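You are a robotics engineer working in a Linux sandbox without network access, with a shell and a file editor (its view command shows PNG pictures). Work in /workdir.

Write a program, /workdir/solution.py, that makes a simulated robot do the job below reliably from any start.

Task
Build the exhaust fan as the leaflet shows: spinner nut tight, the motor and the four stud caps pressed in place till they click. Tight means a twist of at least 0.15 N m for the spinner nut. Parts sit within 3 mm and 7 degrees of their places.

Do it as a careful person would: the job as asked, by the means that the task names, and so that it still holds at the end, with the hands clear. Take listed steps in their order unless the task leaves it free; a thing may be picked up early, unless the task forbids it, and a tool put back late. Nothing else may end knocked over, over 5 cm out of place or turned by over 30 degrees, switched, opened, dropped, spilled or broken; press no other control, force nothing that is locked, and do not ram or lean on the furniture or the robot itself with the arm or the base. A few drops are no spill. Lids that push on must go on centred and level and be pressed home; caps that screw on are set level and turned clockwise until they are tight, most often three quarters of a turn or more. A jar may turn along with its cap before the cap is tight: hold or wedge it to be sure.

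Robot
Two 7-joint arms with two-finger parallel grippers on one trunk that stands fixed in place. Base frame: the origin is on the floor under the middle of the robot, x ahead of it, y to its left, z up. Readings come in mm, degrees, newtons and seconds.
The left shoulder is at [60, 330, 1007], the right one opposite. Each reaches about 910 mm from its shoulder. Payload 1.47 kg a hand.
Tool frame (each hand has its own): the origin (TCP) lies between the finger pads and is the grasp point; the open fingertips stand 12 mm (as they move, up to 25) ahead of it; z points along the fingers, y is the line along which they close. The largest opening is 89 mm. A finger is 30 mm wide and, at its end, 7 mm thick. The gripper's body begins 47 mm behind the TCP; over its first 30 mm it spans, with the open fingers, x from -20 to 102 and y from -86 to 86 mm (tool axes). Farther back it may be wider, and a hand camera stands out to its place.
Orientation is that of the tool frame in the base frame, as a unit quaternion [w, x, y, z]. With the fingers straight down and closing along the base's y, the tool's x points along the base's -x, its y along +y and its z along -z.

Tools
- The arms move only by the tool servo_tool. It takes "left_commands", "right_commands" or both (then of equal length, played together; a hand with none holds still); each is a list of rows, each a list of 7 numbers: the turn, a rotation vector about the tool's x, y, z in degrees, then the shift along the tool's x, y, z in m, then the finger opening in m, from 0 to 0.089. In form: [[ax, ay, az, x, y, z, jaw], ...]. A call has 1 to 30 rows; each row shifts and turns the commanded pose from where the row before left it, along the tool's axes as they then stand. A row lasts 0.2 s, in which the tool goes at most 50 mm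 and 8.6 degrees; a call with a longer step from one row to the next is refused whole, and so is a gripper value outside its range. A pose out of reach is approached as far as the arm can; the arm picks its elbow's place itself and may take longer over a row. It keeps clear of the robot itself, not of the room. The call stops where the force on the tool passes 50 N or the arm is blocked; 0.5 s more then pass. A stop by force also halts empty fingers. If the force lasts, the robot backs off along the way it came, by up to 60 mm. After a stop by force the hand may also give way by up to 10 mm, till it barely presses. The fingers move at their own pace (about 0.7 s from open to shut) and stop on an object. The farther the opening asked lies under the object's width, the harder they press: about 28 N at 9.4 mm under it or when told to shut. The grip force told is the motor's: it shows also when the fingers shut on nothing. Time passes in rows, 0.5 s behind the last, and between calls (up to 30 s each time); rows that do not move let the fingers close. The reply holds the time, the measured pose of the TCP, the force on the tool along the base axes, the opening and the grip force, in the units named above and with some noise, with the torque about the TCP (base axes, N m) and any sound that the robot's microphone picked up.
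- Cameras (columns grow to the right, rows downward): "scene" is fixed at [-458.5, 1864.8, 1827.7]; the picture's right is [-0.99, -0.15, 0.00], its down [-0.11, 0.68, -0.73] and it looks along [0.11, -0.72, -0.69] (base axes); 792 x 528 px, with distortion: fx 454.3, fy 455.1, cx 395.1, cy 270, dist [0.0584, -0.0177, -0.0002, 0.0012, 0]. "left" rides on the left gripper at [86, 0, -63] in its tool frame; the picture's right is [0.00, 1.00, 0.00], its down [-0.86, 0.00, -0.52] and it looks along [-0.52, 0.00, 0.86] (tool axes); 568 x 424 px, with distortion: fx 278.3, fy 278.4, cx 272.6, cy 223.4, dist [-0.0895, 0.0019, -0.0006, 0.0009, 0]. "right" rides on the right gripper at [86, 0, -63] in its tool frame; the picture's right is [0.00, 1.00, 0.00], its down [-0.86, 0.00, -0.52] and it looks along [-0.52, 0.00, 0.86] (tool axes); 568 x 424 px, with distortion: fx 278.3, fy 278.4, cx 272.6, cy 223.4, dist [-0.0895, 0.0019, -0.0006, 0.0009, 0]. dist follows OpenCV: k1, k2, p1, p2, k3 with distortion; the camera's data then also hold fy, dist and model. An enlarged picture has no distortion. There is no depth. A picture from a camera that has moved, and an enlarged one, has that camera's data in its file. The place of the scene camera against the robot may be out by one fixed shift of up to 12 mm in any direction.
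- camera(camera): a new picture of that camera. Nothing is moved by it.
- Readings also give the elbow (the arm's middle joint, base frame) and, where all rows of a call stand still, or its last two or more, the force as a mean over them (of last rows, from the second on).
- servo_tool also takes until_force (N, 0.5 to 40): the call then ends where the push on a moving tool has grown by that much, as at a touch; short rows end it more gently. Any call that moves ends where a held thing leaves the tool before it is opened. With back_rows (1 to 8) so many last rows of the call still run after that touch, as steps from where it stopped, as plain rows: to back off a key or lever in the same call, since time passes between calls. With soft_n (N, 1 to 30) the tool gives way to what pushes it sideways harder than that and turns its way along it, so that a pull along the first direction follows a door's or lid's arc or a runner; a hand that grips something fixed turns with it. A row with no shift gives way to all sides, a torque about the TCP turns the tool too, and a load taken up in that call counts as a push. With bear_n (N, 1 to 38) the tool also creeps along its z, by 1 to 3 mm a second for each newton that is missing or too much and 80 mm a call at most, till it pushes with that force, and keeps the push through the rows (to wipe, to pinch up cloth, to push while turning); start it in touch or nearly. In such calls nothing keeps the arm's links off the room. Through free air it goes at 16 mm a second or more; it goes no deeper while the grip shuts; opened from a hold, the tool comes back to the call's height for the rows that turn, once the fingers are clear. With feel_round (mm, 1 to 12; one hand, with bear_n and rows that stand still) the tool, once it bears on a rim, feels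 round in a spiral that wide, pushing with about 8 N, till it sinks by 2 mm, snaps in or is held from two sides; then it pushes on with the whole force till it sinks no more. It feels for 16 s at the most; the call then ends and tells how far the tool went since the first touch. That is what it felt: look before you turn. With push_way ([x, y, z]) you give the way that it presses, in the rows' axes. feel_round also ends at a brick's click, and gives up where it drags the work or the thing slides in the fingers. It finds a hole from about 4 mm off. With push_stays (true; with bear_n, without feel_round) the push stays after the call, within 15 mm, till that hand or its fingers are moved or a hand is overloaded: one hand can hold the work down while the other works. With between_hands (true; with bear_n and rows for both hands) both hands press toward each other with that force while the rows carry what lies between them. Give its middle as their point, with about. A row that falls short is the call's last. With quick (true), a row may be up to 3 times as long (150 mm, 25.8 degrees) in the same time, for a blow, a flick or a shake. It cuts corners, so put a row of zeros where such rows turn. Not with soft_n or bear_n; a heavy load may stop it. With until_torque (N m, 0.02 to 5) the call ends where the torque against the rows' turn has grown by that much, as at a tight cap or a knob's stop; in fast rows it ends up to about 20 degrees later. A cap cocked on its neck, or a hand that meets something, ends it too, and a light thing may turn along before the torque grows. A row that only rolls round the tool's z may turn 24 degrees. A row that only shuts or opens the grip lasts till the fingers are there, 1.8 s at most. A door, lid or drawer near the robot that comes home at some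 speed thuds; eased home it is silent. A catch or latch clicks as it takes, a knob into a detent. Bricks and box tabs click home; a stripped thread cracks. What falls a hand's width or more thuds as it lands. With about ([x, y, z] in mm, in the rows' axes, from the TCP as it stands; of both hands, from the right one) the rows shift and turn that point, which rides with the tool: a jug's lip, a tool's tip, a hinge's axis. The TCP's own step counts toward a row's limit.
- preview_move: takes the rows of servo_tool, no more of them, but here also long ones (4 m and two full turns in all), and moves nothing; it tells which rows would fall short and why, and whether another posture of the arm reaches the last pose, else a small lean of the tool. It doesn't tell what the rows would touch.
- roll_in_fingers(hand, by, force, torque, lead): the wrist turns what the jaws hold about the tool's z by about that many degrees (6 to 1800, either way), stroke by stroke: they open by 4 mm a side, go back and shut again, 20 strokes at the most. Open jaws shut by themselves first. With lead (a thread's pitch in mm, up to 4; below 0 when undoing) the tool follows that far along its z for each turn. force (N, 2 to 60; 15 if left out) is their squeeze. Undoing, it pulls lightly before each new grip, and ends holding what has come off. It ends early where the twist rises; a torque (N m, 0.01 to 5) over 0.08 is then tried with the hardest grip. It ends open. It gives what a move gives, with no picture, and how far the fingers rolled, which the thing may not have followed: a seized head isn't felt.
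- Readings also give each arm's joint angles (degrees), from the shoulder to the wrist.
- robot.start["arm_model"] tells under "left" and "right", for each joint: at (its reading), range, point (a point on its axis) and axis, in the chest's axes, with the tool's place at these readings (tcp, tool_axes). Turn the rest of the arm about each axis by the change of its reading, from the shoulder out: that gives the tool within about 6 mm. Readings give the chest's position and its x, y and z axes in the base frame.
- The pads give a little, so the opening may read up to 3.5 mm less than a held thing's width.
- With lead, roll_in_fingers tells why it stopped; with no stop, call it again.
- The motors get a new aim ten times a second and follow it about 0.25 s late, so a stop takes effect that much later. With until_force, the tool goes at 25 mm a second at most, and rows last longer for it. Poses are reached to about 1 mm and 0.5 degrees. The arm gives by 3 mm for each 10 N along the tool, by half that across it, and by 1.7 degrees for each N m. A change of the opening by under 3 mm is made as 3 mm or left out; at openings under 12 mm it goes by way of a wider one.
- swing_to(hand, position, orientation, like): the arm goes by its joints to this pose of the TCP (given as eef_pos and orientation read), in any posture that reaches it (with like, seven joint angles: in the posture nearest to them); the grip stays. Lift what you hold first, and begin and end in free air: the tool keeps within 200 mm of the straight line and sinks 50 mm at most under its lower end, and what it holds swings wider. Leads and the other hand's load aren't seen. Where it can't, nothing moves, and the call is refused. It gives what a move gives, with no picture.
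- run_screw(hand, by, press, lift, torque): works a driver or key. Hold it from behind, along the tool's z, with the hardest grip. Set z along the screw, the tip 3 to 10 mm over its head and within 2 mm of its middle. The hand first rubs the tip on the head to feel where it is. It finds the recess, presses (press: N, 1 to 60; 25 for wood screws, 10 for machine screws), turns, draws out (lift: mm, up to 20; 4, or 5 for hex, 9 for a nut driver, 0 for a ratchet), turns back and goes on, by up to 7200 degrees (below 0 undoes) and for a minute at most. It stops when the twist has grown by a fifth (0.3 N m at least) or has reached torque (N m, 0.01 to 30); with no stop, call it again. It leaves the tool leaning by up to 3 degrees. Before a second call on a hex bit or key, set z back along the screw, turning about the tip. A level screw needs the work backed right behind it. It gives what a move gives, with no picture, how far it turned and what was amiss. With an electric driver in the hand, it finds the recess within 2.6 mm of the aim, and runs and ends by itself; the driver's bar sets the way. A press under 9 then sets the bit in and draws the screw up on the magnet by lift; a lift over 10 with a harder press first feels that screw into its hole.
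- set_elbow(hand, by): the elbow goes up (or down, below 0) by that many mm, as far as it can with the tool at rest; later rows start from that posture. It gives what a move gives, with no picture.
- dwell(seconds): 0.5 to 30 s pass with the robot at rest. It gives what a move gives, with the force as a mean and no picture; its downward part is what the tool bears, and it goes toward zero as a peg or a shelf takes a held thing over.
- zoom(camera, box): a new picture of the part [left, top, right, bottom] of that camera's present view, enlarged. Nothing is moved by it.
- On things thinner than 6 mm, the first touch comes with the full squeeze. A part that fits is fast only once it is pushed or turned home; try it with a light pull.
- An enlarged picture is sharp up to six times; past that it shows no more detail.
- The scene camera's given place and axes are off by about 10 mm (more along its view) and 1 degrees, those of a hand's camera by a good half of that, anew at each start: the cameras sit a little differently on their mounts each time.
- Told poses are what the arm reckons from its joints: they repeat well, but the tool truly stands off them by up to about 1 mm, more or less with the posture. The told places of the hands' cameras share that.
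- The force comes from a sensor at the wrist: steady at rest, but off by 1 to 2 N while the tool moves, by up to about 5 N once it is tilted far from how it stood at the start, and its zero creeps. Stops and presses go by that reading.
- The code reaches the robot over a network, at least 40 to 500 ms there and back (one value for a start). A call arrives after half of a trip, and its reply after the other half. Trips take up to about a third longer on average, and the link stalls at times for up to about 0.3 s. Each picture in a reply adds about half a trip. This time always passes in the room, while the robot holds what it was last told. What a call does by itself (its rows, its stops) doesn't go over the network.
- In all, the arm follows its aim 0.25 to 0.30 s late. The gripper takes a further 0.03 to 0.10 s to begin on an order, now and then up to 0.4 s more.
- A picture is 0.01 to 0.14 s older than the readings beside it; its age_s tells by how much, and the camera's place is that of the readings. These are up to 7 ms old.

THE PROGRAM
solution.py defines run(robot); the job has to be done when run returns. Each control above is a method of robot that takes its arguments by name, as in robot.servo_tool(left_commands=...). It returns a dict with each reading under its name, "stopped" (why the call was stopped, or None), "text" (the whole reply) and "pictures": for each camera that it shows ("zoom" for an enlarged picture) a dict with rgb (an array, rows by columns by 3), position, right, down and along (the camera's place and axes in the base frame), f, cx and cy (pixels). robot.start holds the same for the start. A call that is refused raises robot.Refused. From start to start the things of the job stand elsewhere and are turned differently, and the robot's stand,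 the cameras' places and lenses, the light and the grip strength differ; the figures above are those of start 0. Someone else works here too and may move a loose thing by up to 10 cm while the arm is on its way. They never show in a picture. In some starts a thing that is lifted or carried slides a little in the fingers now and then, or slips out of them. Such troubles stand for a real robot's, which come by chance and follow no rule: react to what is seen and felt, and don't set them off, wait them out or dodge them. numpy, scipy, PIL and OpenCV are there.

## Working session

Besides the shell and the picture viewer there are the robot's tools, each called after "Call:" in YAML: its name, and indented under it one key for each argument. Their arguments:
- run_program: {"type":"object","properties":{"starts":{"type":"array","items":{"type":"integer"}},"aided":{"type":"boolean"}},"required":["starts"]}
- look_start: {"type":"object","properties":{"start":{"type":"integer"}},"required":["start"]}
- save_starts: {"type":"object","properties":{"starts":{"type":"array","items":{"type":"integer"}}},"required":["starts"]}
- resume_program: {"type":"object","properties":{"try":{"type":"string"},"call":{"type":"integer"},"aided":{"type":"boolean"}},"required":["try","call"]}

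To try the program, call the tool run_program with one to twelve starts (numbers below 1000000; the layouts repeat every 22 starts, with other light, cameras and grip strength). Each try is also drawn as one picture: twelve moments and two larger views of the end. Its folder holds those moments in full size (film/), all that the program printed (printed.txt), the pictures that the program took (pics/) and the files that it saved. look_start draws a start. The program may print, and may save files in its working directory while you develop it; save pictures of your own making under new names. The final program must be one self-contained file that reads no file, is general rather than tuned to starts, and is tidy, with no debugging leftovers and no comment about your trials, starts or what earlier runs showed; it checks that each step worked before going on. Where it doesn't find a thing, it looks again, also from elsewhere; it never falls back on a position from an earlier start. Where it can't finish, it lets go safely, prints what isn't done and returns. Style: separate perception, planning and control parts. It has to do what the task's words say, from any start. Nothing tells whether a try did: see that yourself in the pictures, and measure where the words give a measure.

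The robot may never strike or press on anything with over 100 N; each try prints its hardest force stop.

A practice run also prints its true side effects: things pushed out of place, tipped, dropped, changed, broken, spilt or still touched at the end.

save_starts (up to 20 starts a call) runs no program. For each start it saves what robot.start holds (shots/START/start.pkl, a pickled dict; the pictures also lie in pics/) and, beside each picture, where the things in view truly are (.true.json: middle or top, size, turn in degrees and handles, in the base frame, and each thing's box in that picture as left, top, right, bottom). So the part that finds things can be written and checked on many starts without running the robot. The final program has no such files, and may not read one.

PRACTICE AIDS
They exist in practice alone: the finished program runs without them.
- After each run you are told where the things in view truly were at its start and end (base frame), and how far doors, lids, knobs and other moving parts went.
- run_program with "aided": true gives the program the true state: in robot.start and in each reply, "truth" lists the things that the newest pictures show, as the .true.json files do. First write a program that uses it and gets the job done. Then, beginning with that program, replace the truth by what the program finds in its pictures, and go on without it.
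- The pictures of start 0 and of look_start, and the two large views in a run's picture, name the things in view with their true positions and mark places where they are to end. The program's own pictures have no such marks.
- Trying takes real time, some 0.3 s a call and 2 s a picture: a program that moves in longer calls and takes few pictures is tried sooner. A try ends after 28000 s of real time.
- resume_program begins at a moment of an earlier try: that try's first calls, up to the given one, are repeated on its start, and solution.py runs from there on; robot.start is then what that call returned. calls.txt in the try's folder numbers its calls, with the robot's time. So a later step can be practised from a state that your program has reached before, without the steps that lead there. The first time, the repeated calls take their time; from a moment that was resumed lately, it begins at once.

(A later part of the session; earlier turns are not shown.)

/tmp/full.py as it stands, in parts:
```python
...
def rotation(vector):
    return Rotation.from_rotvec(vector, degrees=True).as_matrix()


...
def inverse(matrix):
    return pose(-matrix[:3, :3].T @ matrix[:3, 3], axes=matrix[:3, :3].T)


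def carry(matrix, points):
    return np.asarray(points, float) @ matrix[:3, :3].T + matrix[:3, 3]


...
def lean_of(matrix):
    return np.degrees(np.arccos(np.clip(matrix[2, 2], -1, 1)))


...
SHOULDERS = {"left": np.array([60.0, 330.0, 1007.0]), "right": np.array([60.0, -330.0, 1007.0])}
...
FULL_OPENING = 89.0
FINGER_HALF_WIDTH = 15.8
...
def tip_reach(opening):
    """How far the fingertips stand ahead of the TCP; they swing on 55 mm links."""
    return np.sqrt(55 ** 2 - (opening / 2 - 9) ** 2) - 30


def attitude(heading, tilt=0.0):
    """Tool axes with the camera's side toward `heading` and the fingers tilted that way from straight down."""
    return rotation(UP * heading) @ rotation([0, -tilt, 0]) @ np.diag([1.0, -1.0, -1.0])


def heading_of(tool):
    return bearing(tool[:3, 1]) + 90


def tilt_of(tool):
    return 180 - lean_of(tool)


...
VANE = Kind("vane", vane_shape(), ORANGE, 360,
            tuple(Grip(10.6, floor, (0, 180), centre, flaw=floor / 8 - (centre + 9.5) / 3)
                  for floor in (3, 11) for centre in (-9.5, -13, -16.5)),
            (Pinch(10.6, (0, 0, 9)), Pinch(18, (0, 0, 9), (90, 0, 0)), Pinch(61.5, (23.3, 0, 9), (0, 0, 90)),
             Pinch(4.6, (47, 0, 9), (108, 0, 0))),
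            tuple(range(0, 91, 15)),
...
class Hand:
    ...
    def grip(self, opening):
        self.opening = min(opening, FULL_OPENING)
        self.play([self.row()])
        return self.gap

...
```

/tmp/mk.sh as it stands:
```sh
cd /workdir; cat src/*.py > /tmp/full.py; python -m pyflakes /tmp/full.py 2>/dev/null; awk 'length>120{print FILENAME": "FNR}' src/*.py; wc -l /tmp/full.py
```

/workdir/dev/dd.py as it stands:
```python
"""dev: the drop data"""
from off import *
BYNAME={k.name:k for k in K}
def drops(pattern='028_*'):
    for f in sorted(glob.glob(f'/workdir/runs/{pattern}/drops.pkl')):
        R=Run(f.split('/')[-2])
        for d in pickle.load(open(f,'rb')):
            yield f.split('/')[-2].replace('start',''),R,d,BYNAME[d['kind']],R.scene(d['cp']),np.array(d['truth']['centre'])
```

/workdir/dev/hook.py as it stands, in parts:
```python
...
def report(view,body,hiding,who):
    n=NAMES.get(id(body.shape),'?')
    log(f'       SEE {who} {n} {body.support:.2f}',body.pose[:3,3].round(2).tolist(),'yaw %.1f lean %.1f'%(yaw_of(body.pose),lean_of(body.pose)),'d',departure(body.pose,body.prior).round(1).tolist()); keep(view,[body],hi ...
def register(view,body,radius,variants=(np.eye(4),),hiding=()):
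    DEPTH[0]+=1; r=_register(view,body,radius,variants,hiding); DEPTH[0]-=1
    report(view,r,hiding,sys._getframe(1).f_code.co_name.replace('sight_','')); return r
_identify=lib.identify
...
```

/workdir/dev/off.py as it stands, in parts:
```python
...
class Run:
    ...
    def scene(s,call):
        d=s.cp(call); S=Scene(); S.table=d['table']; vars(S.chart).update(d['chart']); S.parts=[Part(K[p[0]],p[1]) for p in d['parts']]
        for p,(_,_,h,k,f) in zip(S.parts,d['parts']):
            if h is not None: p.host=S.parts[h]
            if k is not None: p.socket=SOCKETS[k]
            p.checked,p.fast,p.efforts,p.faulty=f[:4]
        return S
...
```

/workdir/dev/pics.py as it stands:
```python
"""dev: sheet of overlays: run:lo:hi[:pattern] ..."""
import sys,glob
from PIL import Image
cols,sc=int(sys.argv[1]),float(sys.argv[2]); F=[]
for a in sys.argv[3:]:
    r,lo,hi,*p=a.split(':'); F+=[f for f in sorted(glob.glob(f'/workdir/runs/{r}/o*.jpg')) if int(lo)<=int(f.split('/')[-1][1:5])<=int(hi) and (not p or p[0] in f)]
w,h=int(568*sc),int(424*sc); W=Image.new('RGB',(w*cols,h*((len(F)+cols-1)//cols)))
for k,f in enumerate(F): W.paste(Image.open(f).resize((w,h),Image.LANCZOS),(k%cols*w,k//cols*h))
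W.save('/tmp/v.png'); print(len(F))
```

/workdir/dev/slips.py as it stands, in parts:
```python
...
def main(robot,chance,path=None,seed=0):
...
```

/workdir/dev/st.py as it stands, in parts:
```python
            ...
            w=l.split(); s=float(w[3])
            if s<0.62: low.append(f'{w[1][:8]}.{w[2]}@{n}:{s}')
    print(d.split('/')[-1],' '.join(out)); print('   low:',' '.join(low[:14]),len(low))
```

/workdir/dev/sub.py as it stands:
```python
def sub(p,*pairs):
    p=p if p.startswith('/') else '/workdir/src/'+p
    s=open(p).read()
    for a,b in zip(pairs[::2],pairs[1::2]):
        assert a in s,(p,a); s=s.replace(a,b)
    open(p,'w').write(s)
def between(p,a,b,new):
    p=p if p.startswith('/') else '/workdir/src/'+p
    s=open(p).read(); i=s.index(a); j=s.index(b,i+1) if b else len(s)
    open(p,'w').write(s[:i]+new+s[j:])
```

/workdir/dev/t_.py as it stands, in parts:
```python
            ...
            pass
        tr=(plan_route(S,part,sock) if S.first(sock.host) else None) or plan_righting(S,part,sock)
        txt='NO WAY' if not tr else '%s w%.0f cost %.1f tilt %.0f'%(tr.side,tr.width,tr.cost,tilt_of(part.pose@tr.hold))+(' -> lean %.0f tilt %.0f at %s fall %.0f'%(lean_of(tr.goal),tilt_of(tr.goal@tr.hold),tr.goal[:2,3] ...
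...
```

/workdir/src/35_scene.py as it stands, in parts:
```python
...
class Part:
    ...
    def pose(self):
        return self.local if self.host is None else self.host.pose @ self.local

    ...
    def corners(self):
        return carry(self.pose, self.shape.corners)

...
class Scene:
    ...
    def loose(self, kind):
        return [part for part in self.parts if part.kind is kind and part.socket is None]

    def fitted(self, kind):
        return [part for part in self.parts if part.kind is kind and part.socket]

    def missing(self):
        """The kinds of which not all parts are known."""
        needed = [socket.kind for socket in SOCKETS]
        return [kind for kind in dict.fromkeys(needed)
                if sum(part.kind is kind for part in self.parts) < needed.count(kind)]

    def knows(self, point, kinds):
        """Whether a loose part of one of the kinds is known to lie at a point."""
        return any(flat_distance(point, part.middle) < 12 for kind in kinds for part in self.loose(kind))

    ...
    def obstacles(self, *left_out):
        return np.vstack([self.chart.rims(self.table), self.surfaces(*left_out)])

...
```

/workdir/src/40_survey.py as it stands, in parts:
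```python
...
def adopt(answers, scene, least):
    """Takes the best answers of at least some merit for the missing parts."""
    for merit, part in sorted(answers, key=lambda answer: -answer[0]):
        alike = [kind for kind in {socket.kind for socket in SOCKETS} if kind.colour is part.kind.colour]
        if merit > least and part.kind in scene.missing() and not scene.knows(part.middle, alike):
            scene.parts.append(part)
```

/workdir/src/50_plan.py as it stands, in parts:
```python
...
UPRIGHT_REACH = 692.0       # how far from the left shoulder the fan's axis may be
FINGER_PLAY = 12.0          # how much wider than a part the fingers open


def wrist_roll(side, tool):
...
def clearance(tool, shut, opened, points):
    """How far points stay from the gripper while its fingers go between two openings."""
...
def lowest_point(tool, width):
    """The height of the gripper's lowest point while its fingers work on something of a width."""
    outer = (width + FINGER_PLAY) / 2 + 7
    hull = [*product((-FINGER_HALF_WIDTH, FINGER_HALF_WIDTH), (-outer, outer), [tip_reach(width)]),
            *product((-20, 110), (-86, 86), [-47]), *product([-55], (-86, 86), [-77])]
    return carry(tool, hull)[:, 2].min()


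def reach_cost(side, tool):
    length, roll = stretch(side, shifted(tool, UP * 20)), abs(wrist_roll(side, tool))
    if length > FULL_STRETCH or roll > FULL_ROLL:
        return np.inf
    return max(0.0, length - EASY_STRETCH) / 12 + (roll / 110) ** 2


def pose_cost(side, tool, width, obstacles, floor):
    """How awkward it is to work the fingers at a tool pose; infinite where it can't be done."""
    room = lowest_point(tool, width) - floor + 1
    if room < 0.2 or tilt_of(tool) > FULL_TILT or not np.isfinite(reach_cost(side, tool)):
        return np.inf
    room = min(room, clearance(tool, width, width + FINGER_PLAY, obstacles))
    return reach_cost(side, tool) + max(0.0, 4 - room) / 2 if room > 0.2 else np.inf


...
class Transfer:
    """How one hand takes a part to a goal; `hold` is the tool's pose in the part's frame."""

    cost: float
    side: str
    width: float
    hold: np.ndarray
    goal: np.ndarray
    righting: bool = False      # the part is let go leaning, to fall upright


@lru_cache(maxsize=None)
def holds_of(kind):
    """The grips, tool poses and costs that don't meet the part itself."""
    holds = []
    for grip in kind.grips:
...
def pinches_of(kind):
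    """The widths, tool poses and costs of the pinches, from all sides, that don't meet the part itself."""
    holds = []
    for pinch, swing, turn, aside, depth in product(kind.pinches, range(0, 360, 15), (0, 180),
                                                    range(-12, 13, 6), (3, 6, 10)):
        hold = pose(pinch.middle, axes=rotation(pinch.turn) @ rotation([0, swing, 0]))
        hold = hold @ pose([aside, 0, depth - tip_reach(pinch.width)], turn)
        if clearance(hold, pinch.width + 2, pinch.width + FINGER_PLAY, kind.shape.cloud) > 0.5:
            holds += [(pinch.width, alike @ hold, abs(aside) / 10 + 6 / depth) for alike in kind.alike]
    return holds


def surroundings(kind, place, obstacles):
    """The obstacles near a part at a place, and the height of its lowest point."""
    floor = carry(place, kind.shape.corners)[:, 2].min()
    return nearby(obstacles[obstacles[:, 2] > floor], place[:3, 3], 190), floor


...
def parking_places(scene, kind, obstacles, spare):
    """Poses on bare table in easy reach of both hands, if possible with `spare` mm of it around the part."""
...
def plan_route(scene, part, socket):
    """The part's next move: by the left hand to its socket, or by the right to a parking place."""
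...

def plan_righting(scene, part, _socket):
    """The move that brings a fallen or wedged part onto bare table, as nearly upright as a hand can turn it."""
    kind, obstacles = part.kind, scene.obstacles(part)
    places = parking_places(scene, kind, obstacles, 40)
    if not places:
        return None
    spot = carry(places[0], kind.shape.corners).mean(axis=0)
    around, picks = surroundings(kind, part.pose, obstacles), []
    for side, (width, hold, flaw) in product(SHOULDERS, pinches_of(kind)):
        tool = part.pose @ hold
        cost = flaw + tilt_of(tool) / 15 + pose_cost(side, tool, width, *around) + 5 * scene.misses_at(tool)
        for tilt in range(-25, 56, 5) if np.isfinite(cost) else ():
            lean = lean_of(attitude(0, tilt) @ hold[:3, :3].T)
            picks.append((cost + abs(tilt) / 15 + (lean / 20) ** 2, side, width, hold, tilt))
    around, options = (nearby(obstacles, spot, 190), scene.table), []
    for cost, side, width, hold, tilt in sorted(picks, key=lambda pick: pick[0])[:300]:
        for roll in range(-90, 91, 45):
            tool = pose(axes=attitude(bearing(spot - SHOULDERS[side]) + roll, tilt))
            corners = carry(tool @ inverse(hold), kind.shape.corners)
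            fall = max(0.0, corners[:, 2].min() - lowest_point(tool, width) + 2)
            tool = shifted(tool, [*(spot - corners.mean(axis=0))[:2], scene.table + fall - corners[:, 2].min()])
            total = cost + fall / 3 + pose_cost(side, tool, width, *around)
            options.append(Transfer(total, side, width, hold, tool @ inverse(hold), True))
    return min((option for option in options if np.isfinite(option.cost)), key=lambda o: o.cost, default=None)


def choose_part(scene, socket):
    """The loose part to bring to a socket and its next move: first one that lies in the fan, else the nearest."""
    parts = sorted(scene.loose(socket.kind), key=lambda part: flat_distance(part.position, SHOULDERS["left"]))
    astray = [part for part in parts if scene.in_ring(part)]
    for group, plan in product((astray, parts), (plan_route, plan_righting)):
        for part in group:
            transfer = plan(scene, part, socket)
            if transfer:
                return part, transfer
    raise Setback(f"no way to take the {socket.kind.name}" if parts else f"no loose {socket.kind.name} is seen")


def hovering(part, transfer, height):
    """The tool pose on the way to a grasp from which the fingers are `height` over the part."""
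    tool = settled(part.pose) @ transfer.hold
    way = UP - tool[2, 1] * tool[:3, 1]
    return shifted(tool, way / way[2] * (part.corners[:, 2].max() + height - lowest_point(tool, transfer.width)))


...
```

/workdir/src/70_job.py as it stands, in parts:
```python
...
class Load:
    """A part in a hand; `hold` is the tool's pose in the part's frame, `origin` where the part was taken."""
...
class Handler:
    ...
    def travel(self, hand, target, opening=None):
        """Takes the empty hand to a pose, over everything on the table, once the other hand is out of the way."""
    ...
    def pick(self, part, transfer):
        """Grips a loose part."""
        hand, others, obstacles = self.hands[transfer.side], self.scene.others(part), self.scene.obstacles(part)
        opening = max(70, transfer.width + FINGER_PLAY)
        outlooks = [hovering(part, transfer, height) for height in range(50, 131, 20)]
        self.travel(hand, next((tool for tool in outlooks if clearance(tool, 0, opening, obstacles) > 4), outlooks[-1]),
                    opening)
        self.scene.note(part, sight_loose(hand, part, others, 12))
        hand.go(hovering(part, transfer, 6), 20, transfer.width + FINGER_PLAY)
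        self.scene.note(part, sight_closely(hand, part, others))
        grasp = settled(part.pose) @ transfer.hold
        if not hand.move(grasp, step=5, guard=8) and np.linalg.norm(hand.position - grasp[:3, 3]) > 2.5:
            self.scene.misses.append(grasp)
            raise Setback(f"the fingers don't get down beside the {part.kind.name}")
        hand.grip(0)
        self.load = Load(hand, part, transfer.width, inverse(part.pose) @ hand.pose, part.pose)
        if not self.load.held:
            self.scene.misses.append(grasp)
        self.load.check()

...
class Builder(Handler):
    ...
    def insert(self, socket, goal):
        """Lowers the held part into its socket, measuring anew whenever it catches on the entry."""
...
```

View /tmp/v.png

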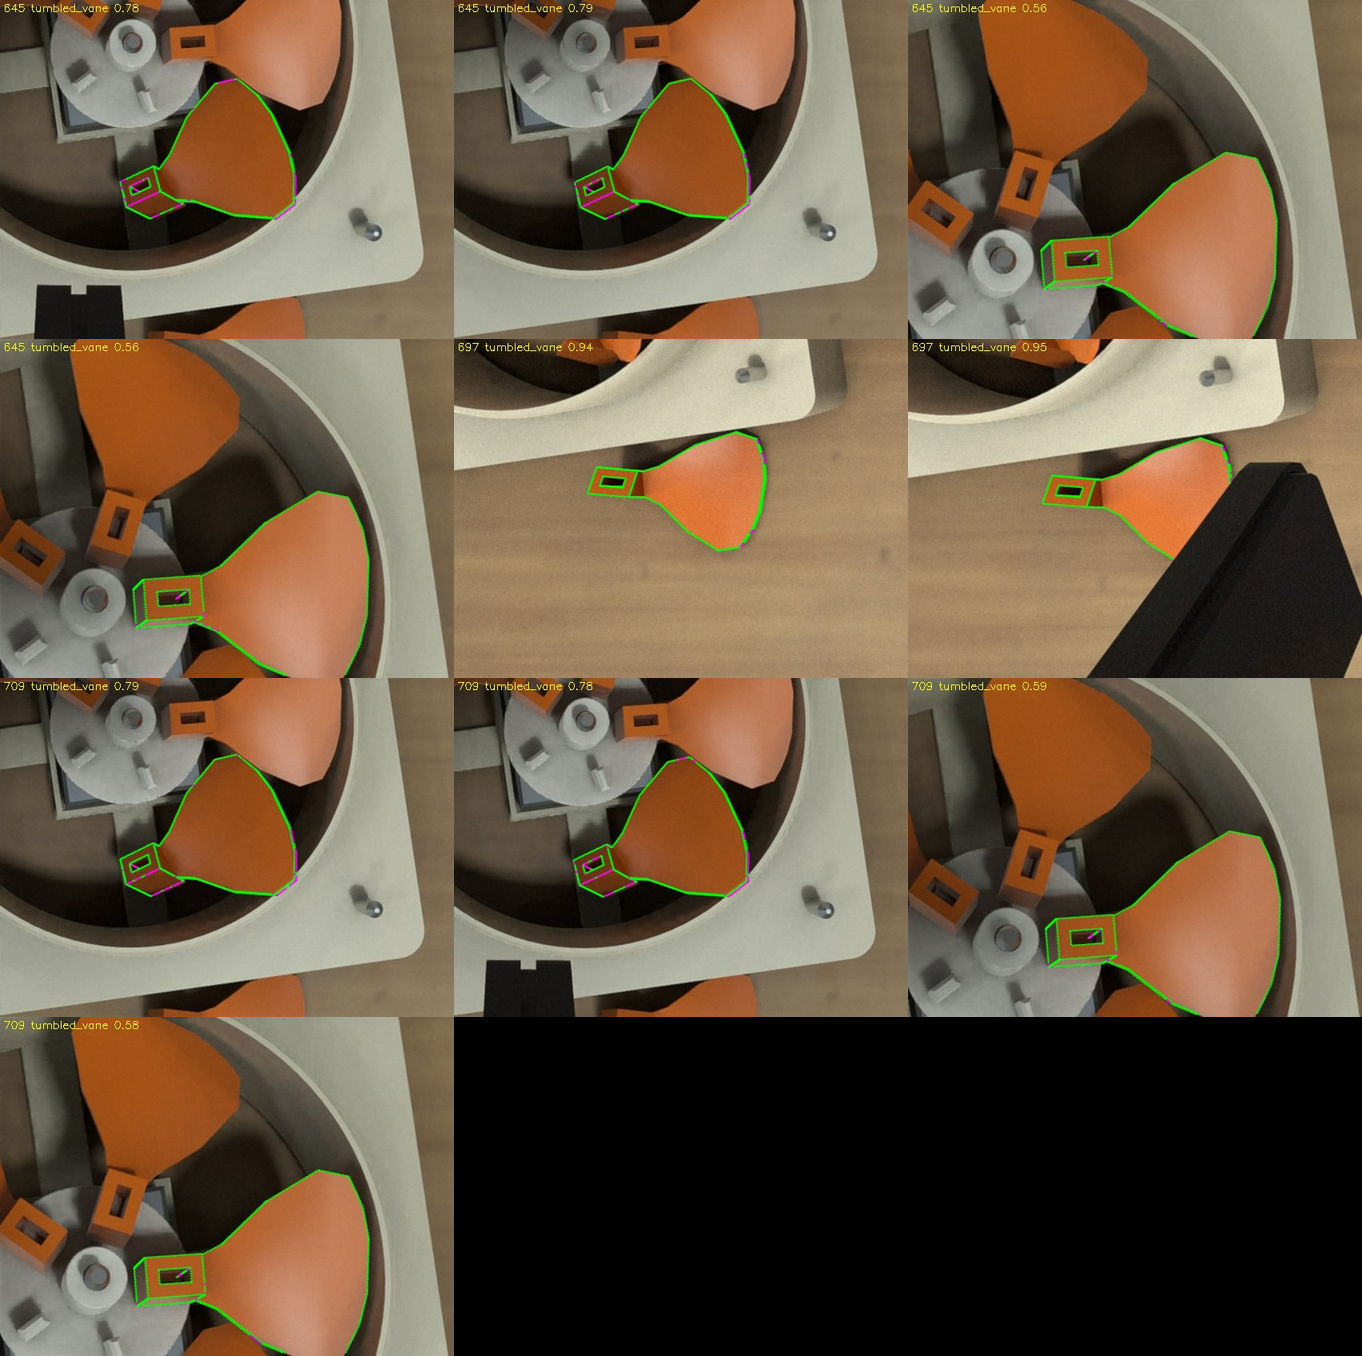

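```bash
cd /workdir/dev; cat > t2_.py <<'E'
from off import *
R=Run('032_start2'); S=R.scene(724)
for p in S.loose(VANE):
    print('vane',p.position,lean_of(p.pose),'low',p.corners[:,2].min()-S.table)
    obs,floor=surroundings(VANE,p.pose,S.obstacles(p)); best={}
    for w,h,f in pinches_of(VANE):
        T=p.pose@h
        if tilt_of(T)>FULL_TILT: continue
        rc=min(reach_cost(s,T) for s in SHOULDERS)
        if not np.isfinite(rc): continue
        best.setdefault(w,[]).append([min(lowest_point(T,w)-floor+1,clearance(T,w,w+play,obs)) for play in (12,6,3)]+[tilt_of(T),lowest_point(T,w)-floor+1])
    for w,v in best.items():
        v=np.array(v); print('  ',w,len(v),v[:,:3].max(0),v[v[:,1].argmax()])
    print(len(parking_places(S,VANE,S.obstacles(p),40)))
E
python t2_.py
```

```text
vane [585.38  64.91 743.63] 21.82768518097645 low 0.041252595171158646
   10.6 58 [-7.87 -7.91 -7.15] [-7.87 -7.91 -7.87 18.67  2.48]
   61.5 150 [-3.8 -3.8 -3.8] [-3.8  -3.8  -3.8  11.91 -3.8 ]
12
vane [645.68  63.48 750.07] 42.66155116152125 low 3.6503481462960963
   10.6 14 [-22.76 -22.76 -22.76] [-22.76 -22.76 -22.76  42.66 -10.13]
   18 120 [-10.08 -10.08 -10.08] [-10.08 -10.08 -10.08  48.05  -7.65]
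   61.5 178 [-6.48 -5.08 -4.8 ] [-6.69 -5.08 -4.8  34.82  0.93]
12
```

```bash
cd /workdir; for f in runs/0[0-2]*/log.txt; do case $f in runs/028*) continue;; esac; grep -q "left the\|not in the fingers" $f && { echo "== $f"; grep -n -B4 -m2 "left the tool\|not in the fingers" $f | grep -v "SEE\|SETBACK" | cut -c1-190; }; done 2>/dev/null | head -70; grep -l "Looking again" runs/0[0-2]*/printed.txt | while read f; do echo $f: $(grep "Looking again" $f | head -3); done
```

```text
== runs/018_start0/log.txt
44- 386  812.8 l servo 4 {'until_force': 8} [582.1, 348.5, 775.0] h3.7 t25.0 F [-0.1, -0.2, -0.1] M [0.01, -0.03, 0.0] g 28.1 
45- 387  814.2 l servo 1  [581.9, 348.4, 775.2] h3.6 t25.5 F [-0.2, -0.2, 0.4] M [0.05, 0.02, 0.01] g 16.0 
46- 388  817.4 l servo11  [582.2, 348.9, 881.2] h3.7 t25.1 F [0.1, -0.2, -0.3] M [0.02, 0.01, 0.01] g 16.0 
47: 389  821.1 l servo14  [751.6, 57.2, 883.0] h-42.5 t25.0 F [0.1, 0.0, 0.2] M [-0.01, 0.04, -0.02] g 0.0 stopped in row 14 (left hand): the held thing left the tool; the commanded pose is 
== runs/026_start10/log.txt
46-  54   81.7 l servo12  [669.8, 109.1, 871.2] h75.7 t0.2 F [0.0, -0.1, 0.0] M [0.02, 0.01, -0.01] g 20.0 
47-  55   83.1 l servo 3  [670.1, 108.8, 817.7] h75.6 t0.2 F [0.1, 0.0, 0.1] M [0.0, 0.01, 0.0] g 20.0 
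48-  56   84.9 l servo 5 {'until_force': 8} [670.0, 108.9, 797.7] h75.6 t0.2 F [0.0, 0.0, -0.1] M [0.01, 0.01, 0.0] g 20.0 
49-  57   86.0 l servo 1  [669.8, 109.0, 797.5] h75.6 t0.2 F [0.1, -0.1, -0.2] M [0.01, 0.02, 0.0] g 0.0 
== runs/027_start19/log.txt
613- 511  902.7 l servo 3  [735.8, 355.7, 839.6] h-11.5 t0.1 F [-0.2, -0.5, 0.1] M [0.08, -0.02, -0.02] g 40.0 
615- 513  904.7 l servo 4 {'until_force': 8} [735.2, 355.2, 819.8] h-11.5 t0.5 F [-0.1, -0.5, 0.1] M [0.09, 0.0, -0.01] g 40.0 
616- 514  905.9 l servo 1  [734.9, 355.2, 820.3] h-11.5 t0.5 F [-0.4, -0.6, 0.5] M [0.0, 0.0, -0.06] g 27.6 
617: 515  908.1 l servo 9  [734.6, 355.7, 891.9] h-11.5 t0.4 F [0.1, -0.2, -0.1] M [0.04, 0.04, -0.02] g 0.0 stopped in row 8 (left hand): the held thing left the tool; the commanded pose is
runs/024_start1/printed.txt: Looking again: the motor is not seen where it should be. Looking again: no way to take the vane. Looking again: no way to take the vane.
runs/025_start1/printed.txt: Looking again: the stud cap is not seen where it should be.
runs/025_start2/printed.txt: Looking again: the motor is not seen where it should be.
runs/026_start0/printed.txt: Looking again: no way to take the spinner nut. Looking again: no way to take the spinner nut. Looking again: no way to take the spinner nut.
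runs/026_start10/printed.txt: Looking again: the frame's ring is not in the fingers. Looking again: the vane is not seen in its place. Looking again: no loose vane is seen.
runs/026_start6/printed.txt: Looking again: the guard is not seen where it should be.
runs/026_start7/printed.txt: Looking again: no way to take the vane. Looking again: no way to take the vane. Looking again: no way to take the vane.
runs/026_start8/printed.txt: Looking again: no way to take the motor. Looking again: no way to take the motor. Looking again: no way to take the motor.
runs/026_start9/printed.txt: Looking again: the fingers don't get down beside the hub. Looking again: no way to take the spinner nut. Looking again: no way to take the spinner nut.
runs/027_start12/printed.txt: Looking again: the hub is not seen where it should be. Looking again: the vane does not go in.
runs/027_start19/printed.txt: Looking again: the fingers don't get down beside the spinner nut. Looking again: the left hand did not get there: stopped in row 8 (left hand): the held thing left the tool; the commanded pose is now the measured one.
runs/029_start38/printed.txt: Looking again: the left hand did not get there: stopped in row 7 (left hand): the held thing left the tool; the commanded pose is now the measured one.
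```

```bash
cd /workdir/dev; python - <<'E'
from sub import *
sub('50_plan.py','''FINGER_PLAY = 12.0          # how much wider than a part the fingers open
''','''FINGER_PLAY = 12.0          # how much wider than a part the fingers open
TIGHT_PLAY = 6.0            # the same for a part that lies awkwardly
''','''def pose_cost(side, tool, width, obstacles, floor):''','''def pose_cost(side, tool, width, obstacles, floor, play=FINGER_PLAY):''',
'''clearance(tool, width, width + FINGER_PLAY, obstacles))
    return reach''','''clearance(tool, width, width + play, obstacles))
    return reach''',
'''to fall upright

''','''to fall upright

    @property
    def opening(self):
        return self.width + (TIGHT_PLAY if self.righting else FINGER_PLAY)

''','''pinch.width + 2, pinch.width + FINGER_PLAY, kind''','''pinch.width + 2, pinch.width + TIGHT_PLAY, kind''',
'''def surroundings(kind''','''def rough_pinches(part):
    """The widths, tool poses and costs of pinches on any two opposite spots of a part as it lies."""
    points, holds = carry(part.pose, part.shape.points[::2]), []
    for heading, tilt, bank in product(range(0, 360, 10), (0, 15, 30, 45), (-15, 0, 15)):
        axes = attitude(heading, tilt) @ rotation([bank, 0, 0])
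        x, y, z = (points @ axes).T
        for aside, tip in product(np.arange(x.min() - 10, x.max() + 11, 5), np.arange(z.min() + 5, z.max() + 3, 3)):
            outside = np.maximum(np.abs(x - aside) - FINGER_HALF_WIDTH, z - tip)
            touched, gripped = outside < 1, y[outside < -2]
            if len(gripped) < 20 or np.ptp(y[touched]) > min(np.ptp(gripped) + 2, FULL_OPENING - 15):
                continue
            ends = y[touched].min(), y[touched].max()
            first, second = (np.c_[x, z][touched & (np.abs(y - end) < 0.7)].mean(axis=0) for end in ends)
            width, skew = np.ptp(ends), np.linalg.norm(first - second) / np.ptp(ends)
            hold = inverse(part.pose) @ pose(axes=axes) @ pose([aside, np.mean(ends), tip - tip_reach(width)])
            if skew < 0.35 and clearance(hold, width + 2, width + TIGHT_PLAY, part.shape.cloud) > 0.5:
                holds.append((width, hold, 8 * skew))
    return holds


def surroundings(kind''',
'''def plan_righting(scene, part, _socket):
    """The move that brings a fallen or wedged part onto bare table, as nearly upright as a hand can turn it."""
''','''def plan_righting(scene, part, pinches):
    """The move that brings a fallen or wedged part onto bare table, as nearly upright as a hand can turn it."""
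''','''product(SHOULDERS, pinches_of(kind)):''','''product(SHOULDERS, pinches):''',
'''pose_cost(side, tool, width, *around) + 5 * scene''','''pose_cost(side, tool, width, *around, TIGHT_PLAY) + 5 * scene''',
'''    for group, plan in product((astray, parts), (plan_route, plan_righting)):
        for part in group:
            transfer = plan(scene, part, socket)
''','''    plans = (lambda part: plan_route(scene, part, socket),
             lambda part: plan_righting(scene, part, pinches_of(part.kind)),
             lambda part: plan_righting(scene, part, rough_pinches(part)))
    for group, plan in product((astray, parts), plans):
        for part in group:
            transfer = plan(part)
''')
sub('70_job.py','''max(70, transfer.width + FINGER_PLAY)''','''max(70, transfer.opening)''','''6), 20, transfer.width + FINGER_PLAY)''','''6), 20, transfer.opening)''',
'''        hand.grip(0)
        self.load = Load(hand, part, transfer.width, inverse''','''        gap = hand.grip(0)
        self.load = Load(hand, part, gap if transfer.righting else transfer.width, inverse''')
sub('40_survey.py','''        if merit > least and part.kind in scene.missing() and not scene.knows(part.middle, alike):
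''','''        fitted = any(np.linalg.norm(part.middle - other.middle) < 10 for other in scene.fitted(part.kind))
        if merit > least and part.kind in scene.missing() and not fitted and not scene.knows(part.middle, alike):
''')
sub('/workdir/dev/t_.py','''plan_righting(S,part,sock)''','''plan_righting(S,part,pinches_of(k)) or (out.append('ROUGH') or plan_righting(S,part,rough_pinches(part)))''')
E
cat > t2_.py <<'E'
from off import *
R=Run('032_start2'); S=R.scene(724)
for p in S.loose(VANE):
    for f in (lambda:pinches_of(VANE),lambda:rough_pinches(p)):
        t=time.time(); P=f(); t1=time.time(); tr=plan_righting(S,p,P)
        print(len(P),'%.0fs %.0fs'%(t1-t,time.time()-t1),tr and (tr.side,round(tr.width),round(tr.cost,1),round(tilt_of(p.pose@tr.hold)),round(lean_of(tr.goal)),(p.pose@tr.hold)[:3,3],heading_of(p.pose@tr.hold),carry(tr.hold,[0,0,tip_reach(tr.width)])))
E
python lint.py; bash /tmp/mk.sh; python t2_.py
```

```text
undefined []
unused []
unused attrs set()
src/70_job.py: 149
2056 /tmp/full.py
2024 0s 0s None
14136 3s 2s ('left', 16, np.float64(1.9), 0, 18, array([577.14,  63.2 , 783.41]), np.float64(-10.0), array([  0.01, -12.31,  11.75]))
2024 0s 0s None
12116 4s 4s ('right', 62, np.float64(6.5), 21, 19, array([662.82,  59.95, 789.56]), np.float64(26.0328691991624), array([23.85,  8.38, 19.94]))
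```

```bash
cd /workdir/dev; sed -n 147,150p ../src/70_job.py; python - <<'E'
from sub import *
sub('70_job.py','''        opening = max(70, transfer.opening)
        outlooks = [hovering(part, transfer, height) for height in range(50, 131, 20)]
        self.travel(hand, next((tool for tool in outlooks if clearance(tool, 0, opening, obstacles) > 4), outlooks[-1]),
                    opening)
''','''        opening = max(70, transfer.opening)
        outlooks = [hovering(part, transfer, height) for height in range(50, 131, 20)]
        outlook = next((tool for tool in outlooks if clearance(tool, 0, opening, obstacles) > 4), outlooks[-1])
        self.travel(hand, outlook, opening)
''')
E
bash /tmp/mk.sh; (timeout 570 python t_.py 0 > /tmp/a.txt 2>&1 &); timeout 570 python t_.py 1 > /tmp/b.txt 2>&1; sleep 5; cat /tmp/a.txt /tmp/b.txt | grep "ROUGH\|NO WAY\|Error" | cut -c1-200; cat /tmp/a.txt /tmp/b.txt | wc -l
```

```text
            raise Setback(f"the fingers don't get down beside the {part.kind.name}")
        gap = hand.grip(0)
        self.load = Load(hand, part, gap if transfer.righting else transfer.width, inverse(part.pose) @ hand.pose, part.pose)
        if not self.load.held:
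src/70_job.py: 149
2056 /tmp/full.py
028_20 139 hub 0 patch 6 0.88 lean   0 [ 2. -1.  0.] | ROUGH right w31 cost 0.0 tilt 0 -> lean 0 tilt 0 at [536.  -8.] fall 0 14s
028_1 374  cap 90 patch 1 0.43 lean   5 [-0. -3.  1.] | 0.66 lean  90 [ 0. -4.  0.] | ROUGH left w16 cost 13.5 tilt 30 -> lean 60 tilt 0 at [548.  22.] fall 0 6s
028_20 157 vane 37 patch 6 0.35 lean   4 [-1. -1.  2.] | 0.89 lean  37 [-1. -1.  1.] | ROUGH right w62 cost 3.1 tilt 15 -> lean 18 tilt 5 at [552. -16.] fall -0 6s
028_4 357  cap 90 patch 3 0.35 lean   2 [4. 2. 4.] | 0.81 lean  90 [ 2. -1. -0.] | ROUGH NO WAY
028_8 421  cap 90 patch 4 0.44 lean   3 [ 2.  2. -1.] | 0.67 lean  90 [ 1.  1. -0.] | ROUGH left w20 cost 14.0 tilt 21 -> lean 61 tilt 15 at [523.  -8.] fall -0 5s
40
```

```bash
cd /workdir/dev; python - <<'E'
from sub import *
sub('70_job.py','''        gap = hand.grip(0)
        self.load = Load(hand, part, gap if transfer.righting else transfer.width, inverse(part.pose) @ hand.pose, part.pose)
''','''        hand.grip(0)
        width = hand.gap if transfer.righting else transfer.width
        self.load = Load(hand, part, width, inverse(part.pose) @ hand.pose, part.pose)
''')
sub('/workdir/dev/st.py',"if s<0.62: low","if s<0.62 and 'fit_upr' not in w[1]: low")
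sub('/workdir/dev/hook.py',"    report(view,r,hiding,sys._getframe(1).f_code.co_name.replace('sight_','')); return r","    who=sys._getframe(1).f_code.co_name.replace('sight_','')\n    if who!='fit_upright': report(view,r,hiding,who)\n    return r")
E
bash /tmp/mk.sh; cat > /workdir/solution.py <<'E'
import sys; sys.path.insert(0,'/workdir/dev')
from slips import main
def run(robot): main(robot,dict(vane=.3,nut=1,guard=1,cap=1),seed=1)
E
```

```text
2057 /tmp/full.py
```

Call:
run_program:
  starts: [3,4]

```text
start 3: the program ran to its end; ended at 1574 s after 1144 calls; force stops 0; side effects: none; picture: runs/033_start3/film.png
truly, at the start (base frame, mm): exhaust fan frame middle [704.0, 83.0, 762.0], turned -88.0 degrees; blade hub middle [796.0, -255.0, 755.0], turned -93.0 degrees; orange fan vane middle [609.0, -148.0, 753.0], turned -93.0 degrees; orange fan vane middle [604.0, -248.0, 753.0], turned -93.0 degrees; orange fan vane middle [671.0, -151.0, 753.0], turned -93.0 degrees; orange fan vane middle [666.0, -251.0, 753.0], turned -93.0 degrees; orange fan vane middle [733.0, -155.0, 753.0], turned -93.0 degrees; wire guard middle [722.0, 325.0, 776.0], turned -90.0 degrees; square motor middle [801.0, -149.0, 772.0], turned -93.0 degrees; spinner nut middle [728.0, -251.0, 753.0], turned -93.0 degrees; stud cap middle [590.0, 400.0, 751.0], turned -90.0 degrees; stud cap middle [590.0, 350.0, 751.0], turned -90.0 degrees; stud cap middle [590.0, 300.0, 751.0], turned -90.0 degrees; stud cap middle [590.0, 250.0, 751.0], turned -90.0 degrees
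truly, at the end (base frame, mm): exhaust fan frame middle [704.0, 84.0, 762.0], turned -88.0 degrees; blade hub middle [704.0, 84.0, 780.0], turned -89.0 degrees; orange fan vane middle [705.0, 41.0, 782.0], turned -89.0 degrees; orange fan vane middle [729.0, 119.0, 782.0], turned 55.0 degrees; orange fan vane middle [745.0, 71.0, 782.0], turned -17.0 degrees; orange fan vane middle [663.0, 70.0, 782.0], turned -161.0 degrees; orange fan vane middle [678.0, 118.0, 782.0], turned 127.0 degrees; wire guard middle [705.0, 84.0, 798.0], turned -88.0 degrees; square motor middle [704.0, 84.0, 772.0], turned -88.0 degrees; spinner nut middle [704.0, 84.0, 800.0], turned -63.0 degrees; stud cap middle [778.0, 163.0, 776.0], turned -82.0 degrees; stud cap middle [784.0, 10.0, 776.0], turned -117.0 degrees; stud cap middle [686.0, 195.0, 748.0], turned 87.0 degrees; stud cap middle [624.0, 158.0, 776.0], turned -91.0 degrees; guard tray middle [690.0, 325.0, 746.0], turned -90.0 degrees; vane tray middle [705.0, -202.0, 747.0], turned -93.0 degrees
Looking again: the left hand did not get there: the held thing left the tool.
Looking again: the right hand did not get there: the held thing left the tool.
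Looking again: the left hand did not get there: the held thing left the tool.
Looking again: the left hand did not get there: the held thing left the tool.
Looking again: the left hand did not get there: the held thing left the tool.
Looking again: the left hand did not get there: the held thing left the tool.
Looking again: the left hand did not get there: the held thing left the tool.
Looking again: no way to take the stud cap.
not done: []

start 4: the program ran to its end; ended at 1221 s after 977 calls; force stops 0; side effects: none; picture: runs/033_start4/film.png
truly, at the start (base frame, mm): exhaust fan frame middle [722.0, 183.0, 762.0], turned -90.0 degrees; blade hub middle [793.0, -141.0, 755.0], turned -83.0 degrees; orange fan vane middle [591.0, -67.0, 753.0], turned -83.0 degrees; orange fan vane middle [603.0, -166.0, 753.0], turned -83.0 degrees; orange fan vane middle [653.0, -60.0, 753.0], turned -83.0 degrees; orange fan vane middle [664.0, -159.0, 753.0], turned -83.0 degrees; orange fan vane middle [715.0, -53.0, 753.0], turned -83.0 degrees; wire guard middle [747.0, 428.0, 776.0], turned -88.0 degrees; square motor middle [781.0, -36.0, 772.0], turned -83.0 degrees; spinner nut middle [725.0, -149.0, 753.0], turned -83.0 degrees; stud cap middle [612.0, 497.0, 751.0], turned -88.0 degrees; stud cap middle [614.0, 447.0, 751.0], turned -88.0 degrees; stud cap middle [616.0, 397.0, 751.0], turned -88.0 degrees; stud cap middle [618.0, 347.0, 751.0], turned -88.0 degrees
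truly, at the end (base frame, mm): 
Looking again: the left hand did not get there: the held thing left the tool.
Looking again: the spinner nut is not seen where it should be.
Looking again: the left hand did not get there: the held thing left the tool.
Looking again: the spinner nut is not seen where it should be.
Looking again: the spinner nut is not seen where it should be.
Looking again: the spinner nut is not seen where it should be.
Looking again: the spinner nut lay awkwardly and was set down anew.
Looking again: the spinner nut is not seen where it should be.
not done: ['vane 1', 'vane 2', 'vane 3', 'vane 4', 'vane 5', 'spinner nut', 'guard', 'stud cap 1', 'stud cap 2', 'stud cap 3', 'stud cap 4']
```

```bash
cd /workdir; python dev/st.py 033; grep "DROP\|PICK.*nut\|SEE.*nut\|MERIT 0.[6-9].*nut\|SETBACK in compl" runs/033_start4/log.txt | cut -c1-150; python dev/pics.py 4 0.6 033_start4:500:980:nut
```

```text
033_start3 
  | survey@18 
  | motor@54 R L ok 1.0 [snap 40] -0.4 | hub@106 R L ok -0.6 
  | vane1@146 L ok 5.0 0.4 | vane2@181 R L(21) ok 0.3 | vane3@222 R L(21) ok 2.4 0.2 | vane4@273 R L(21) DROP  
  | survey@306 
  | vane1@338 0.3 | vane2@344 0.3 | vane3@349 0.1 | vane4@354 L(21) ok 0.1 | vane5@378 R L(21) ok 0.5 
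  | nut@419 R DROP  
  | survey@435 
  | vane1@465 0.3 | vane2@471 0.2 | vane3@477 0.2 | vane4@482 0.2 | vane5@487 0.4 
  | nut@492 R L MISS ok 6.2 0.5 | guard@554 L DROP  
  | survey@566 | guard@599 L(18) ok -0.4 | cap1@625 L DROP  
  | survey@640 | cap1@690 L MISS ok 0.4 [snap 25] -0.5 | cap2@736 L DROP  
  | survey@750 | cap2@774 L ok 0.7 [snap 25] -0.4 | cap3@810 L DROP  
  | survey@824 | cap3@847 L ok 1.6 [snap 25] 0.1 | cap4@883 L DROP  
  | survey@897 | cap4@1023 <<1023 no way to take the stud cap>> 
  | survey@1026 | cap4@1142 <<1142 no way to take the stud cap>> GAVEUP
   low: held.vane@389:0.57 held.cap@699:0.49 2
033_start4 
  | survey@18 
  | motor@53 R L ok 0.9 [snap 25] 0.3 | hub@103 R L ok -0.6 
  | vane1@145 L ok 0.4 | vane2@169 L DROP  
  | survey@182 
  | vane1@223 0.3 | vane2@227 R(21) L(21) MISS MISS MISS MISS MISS MISS ok 0.4 | vane3@331 R L(21) MISS ok 4.2 0.2 | vane4@395 R L(21) ok 0.4 | vane5@439 R L(21) ok 0.4 
  | nut@480 0.4 0.4 R <<503 the spinner nut is not seen where it should be>> 
  | survey@507 
  | vane1@535 0.3 | vane2@541 0.2 | vane3@546 0.3 | vane4@551 0.4 | vane5@556 0.5 
  | nut@561 0.5 R L DROP  
  | survey@601 
  | vane1@643 0.4 | vane2@647 0.2 | vane3@652 0.4 | vane4@657 0.4 | vane5@662 0.4 
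  | nut@667 R(175)>95 <<672 the spinner nut is not seen where it should be>> 
  | survey@676 
  | vane1@719 0.5 | vane2@723 0.2 | vane3@728 0.3 | vane4@733 0.5 | vane5@738 0.4 
  | nut@743 R(175)>95 <<749 the spinner nut is not seen where it should be>> 
  | survey@753 
  | vane1@798 0.5 | vane2@802 0.2 | vane3@807 0.3 | vane4@812 0.5 | vane5@817 0.4 
  | nut@822 R(174)>95 <<827 the spinner nut is not seen where it should be>> 
  | survey@831 
  | vane1@858 0.4 | vane2@864 0.3 | vane3@869 0.1 | vane4@874 0.4 | vane5@879 0.5 
  | nut@884 R(180)>95  
  | survey@905 
  | vane1@947 0.4 | vane2@951 0.2 | vane3@956 0.4 | vane4@961 0.5 | vane5@966 0.5 
  | nut@971 L(136)>50 <<974 the spinner nut is not seen where it should be>>
   low: loose.nut@503:0.49 loose.nut@672:0.43 loose.nut@749:0.42 loose.nut@827:0.41 loose.nut@974:0.14 5
       MERIT 0.90 upright spinner nut [ 724. -151.  744.] lean 0 0s
DROP vane left [650. -28. 847.]
SETBACK in complete the left hand did not get there: the held thing left the tool
       MERIT 0.90 upright spinner nut [ 724. -151.  744.] lean 0 0s
PICK right spinner nut [ 724. -151.  744.] lean 0 cost 0.1 tilt 0 width 27 
       SEE loose nut 0.49 [724.57, -149.63, 744.87] yaw -91.1 lean 2.1 d [0.7, 1.3, 0.7, 0.6, 1.9, -0.8]
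SETBACK in complete the spinner nut is not seen where it should be
       MERIT 0.89 upright spinner nut [ 723. -151.  744.] lean 0 0s
PICK right spinner nut [ 723. -151.  744.] lean 0 cost 0.1 tilt 0 width 27 
       SEE loose nut 0.72 [723.53, -150.63, 743.94] yaw -91.0 lean 0.3 d [0.5, 0.4, -0.2, 0.0, 0.1, -0.3]
       SEE closely nut 0.73 [723.75, -150.3, 743.75] yaw -90.9 lean 0.3 d [0.2, 0.3, -0.2, -0.1, -0.1, 0.0]
       SEE held nut 0.76 [519.97, 28.38, 760.19] yaw -104.9 lean 0.4 d [-0.1, -0.7, -0.0, 0.2, 0.2, 0.1]
PICK left spinner nut [521.  28. 739.] lean 0 cost 0.0 tilt 0 width 27 
       SEE loose nut 0.76 [522.73, 27.87, 739.72] yaw -105.1 lean 0.2 d [2.1, 0.1, 0.2, -0.2, -0.1, -0.1]
       SEE closely nut 0.80 [522.82, 28.21, 739.85] yaw -105.2 lean 0.2 d [0.1, 0.3, 0.1, 0.0, -0.0, -0.1]
DROP spinner nut left [592.  94. 853.]
SETBACK in complete the left hand did not get there: the held thing left the tool
       MERIT 0.64 tumbled spinner nut [596. 129. 759.] lean 176 2s
       MERIT 0.64 tumbled spinner nut [596. 129. 759.] lean 176 2s
       MERIT 0.66 upright spinner nut [593. 132. 742.] lean 3 0s
       MERIT 0.83 tumbled spinner nut [596. 129. 760.] lean 174 2s
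       MERIT 0.84 tumbled spinner nut [596. 129. 759.] lean 175 2s
PICK right spinner nut [596. 129. 759.] lean 175 cost 31.1 tilt 35 width 48 RIGHTING to lean 95 tilt 55
       SEE loose nut 0.43 [593.55, 129.96, 757.57] yaw 165.8 lean 177.4 d [-2.2, 0.6, -1.7, -0.1, 2.8, -1.4]
SETBACK in complete the spinner nut is not seen where it should be
       MERIT 0.65 tumbled spinner nut [596. 129. 759.] lean 176 2s
       MERIT 0.65 tumbled spinner nut [596. 129. 759.] lean 176 2s
       MERIT 0.66 upright spinner nut [593. 132. 742.] lean 3 0s
       MERIT 0.82 tumbled spinner nut [596. 129. 760.] lean 173 2s
       MERIT 0.83 tumbled spinner nut [596. 130. 759.] lean 175 2s
PICK right spinner nut [596. 130. 759.] lean 175 cost 31.1 tilt 35 width 48 RIGHTING to lean 95 tilt 55
       SEE loose nut 0.42 [593.46, 129.99, 756.92] yaw 178.5 lean 177.4 d [-2.4, 0.5, -2.2, -0.1, 2.6, -1.2]
SETBACK in complete the spinner nut is not seen where it should be
       MERIT 0.66 tumbled spinner nut [596. 129. 759.] lean 176 2s
       MERIT 0.66 tumbled spinner nut [596. 129. 759.] lean 176 2s
       MERIT 0.64 upright spinner nut [593. 132. 742.] lean 3 0s
       MERIT 0.84 tumbled spinner nut [595. 130. 759.] lean 174 2s
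       MERIT 0.83 tumbled spinner nut [596. 130. 759.] lean 175 2s
PICK right spinner nut [595. 130. 759.] lean 174 cost 31.3 tilt 36 width 48 RIGHTING to lean 95 tilt 55
       SEE loose nut 0.41 [593.23, 130.25, 757.38] yaw -106.3 lean 177.0 d [-2.2, 0.7, -1.9, 1.4, 2.5, 2.2]
SETBACK in complete the spinner nut is not seen where it should be
       MERIT 0.94 tumbled spinner nut [597. 130. 758.] lean 180 2s
       MERIT 0.66 tumbled spinner nut [596. 129. 759.] lean 176 2s
PICK right spinner nut [597. 130. 758.] lean 180 cost 30.6 tilt 30 width 48 RIGHTING to lean 95 tilt 55
       SEE loose nut 0.84 [594.32, 129.48, 757.05] yaw 98.1 lean 179.6 d [-2.3, -0.8, -1.1, -0.3, -0.1, 0.7]
       SEE closely nut 0.75 [594.88, 129.96, 757.39] yaw 137.8 lean 179.4 d [0.6, 0.5, 0.3, 0.1, -0.2, 0.1]
SETBACK in complete the spinner nut lay awkwardly and was set down anew
       MERIT 0.79 tumbled spinner nut [572.  81. 761.] lean 136 2s
       MERIT 0.81 tumbled spinner nut [572.  81. 761.] lean 136 2s
PICK left spinner nut [572.  81. 761.] lean 136 cost 15.3 tilt 32 width 48 RIGHTING to lean 50 tilt 55
       SEE loose nut 0.14 [568.52, 80.96, 759.26] yaw 13.8 lean 136.3 d [-3.9, 0.1, -1.9, 0.1, -0.2, 0.6]
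SETBACK in complete the spinner nut is not seen where it should be
36
```

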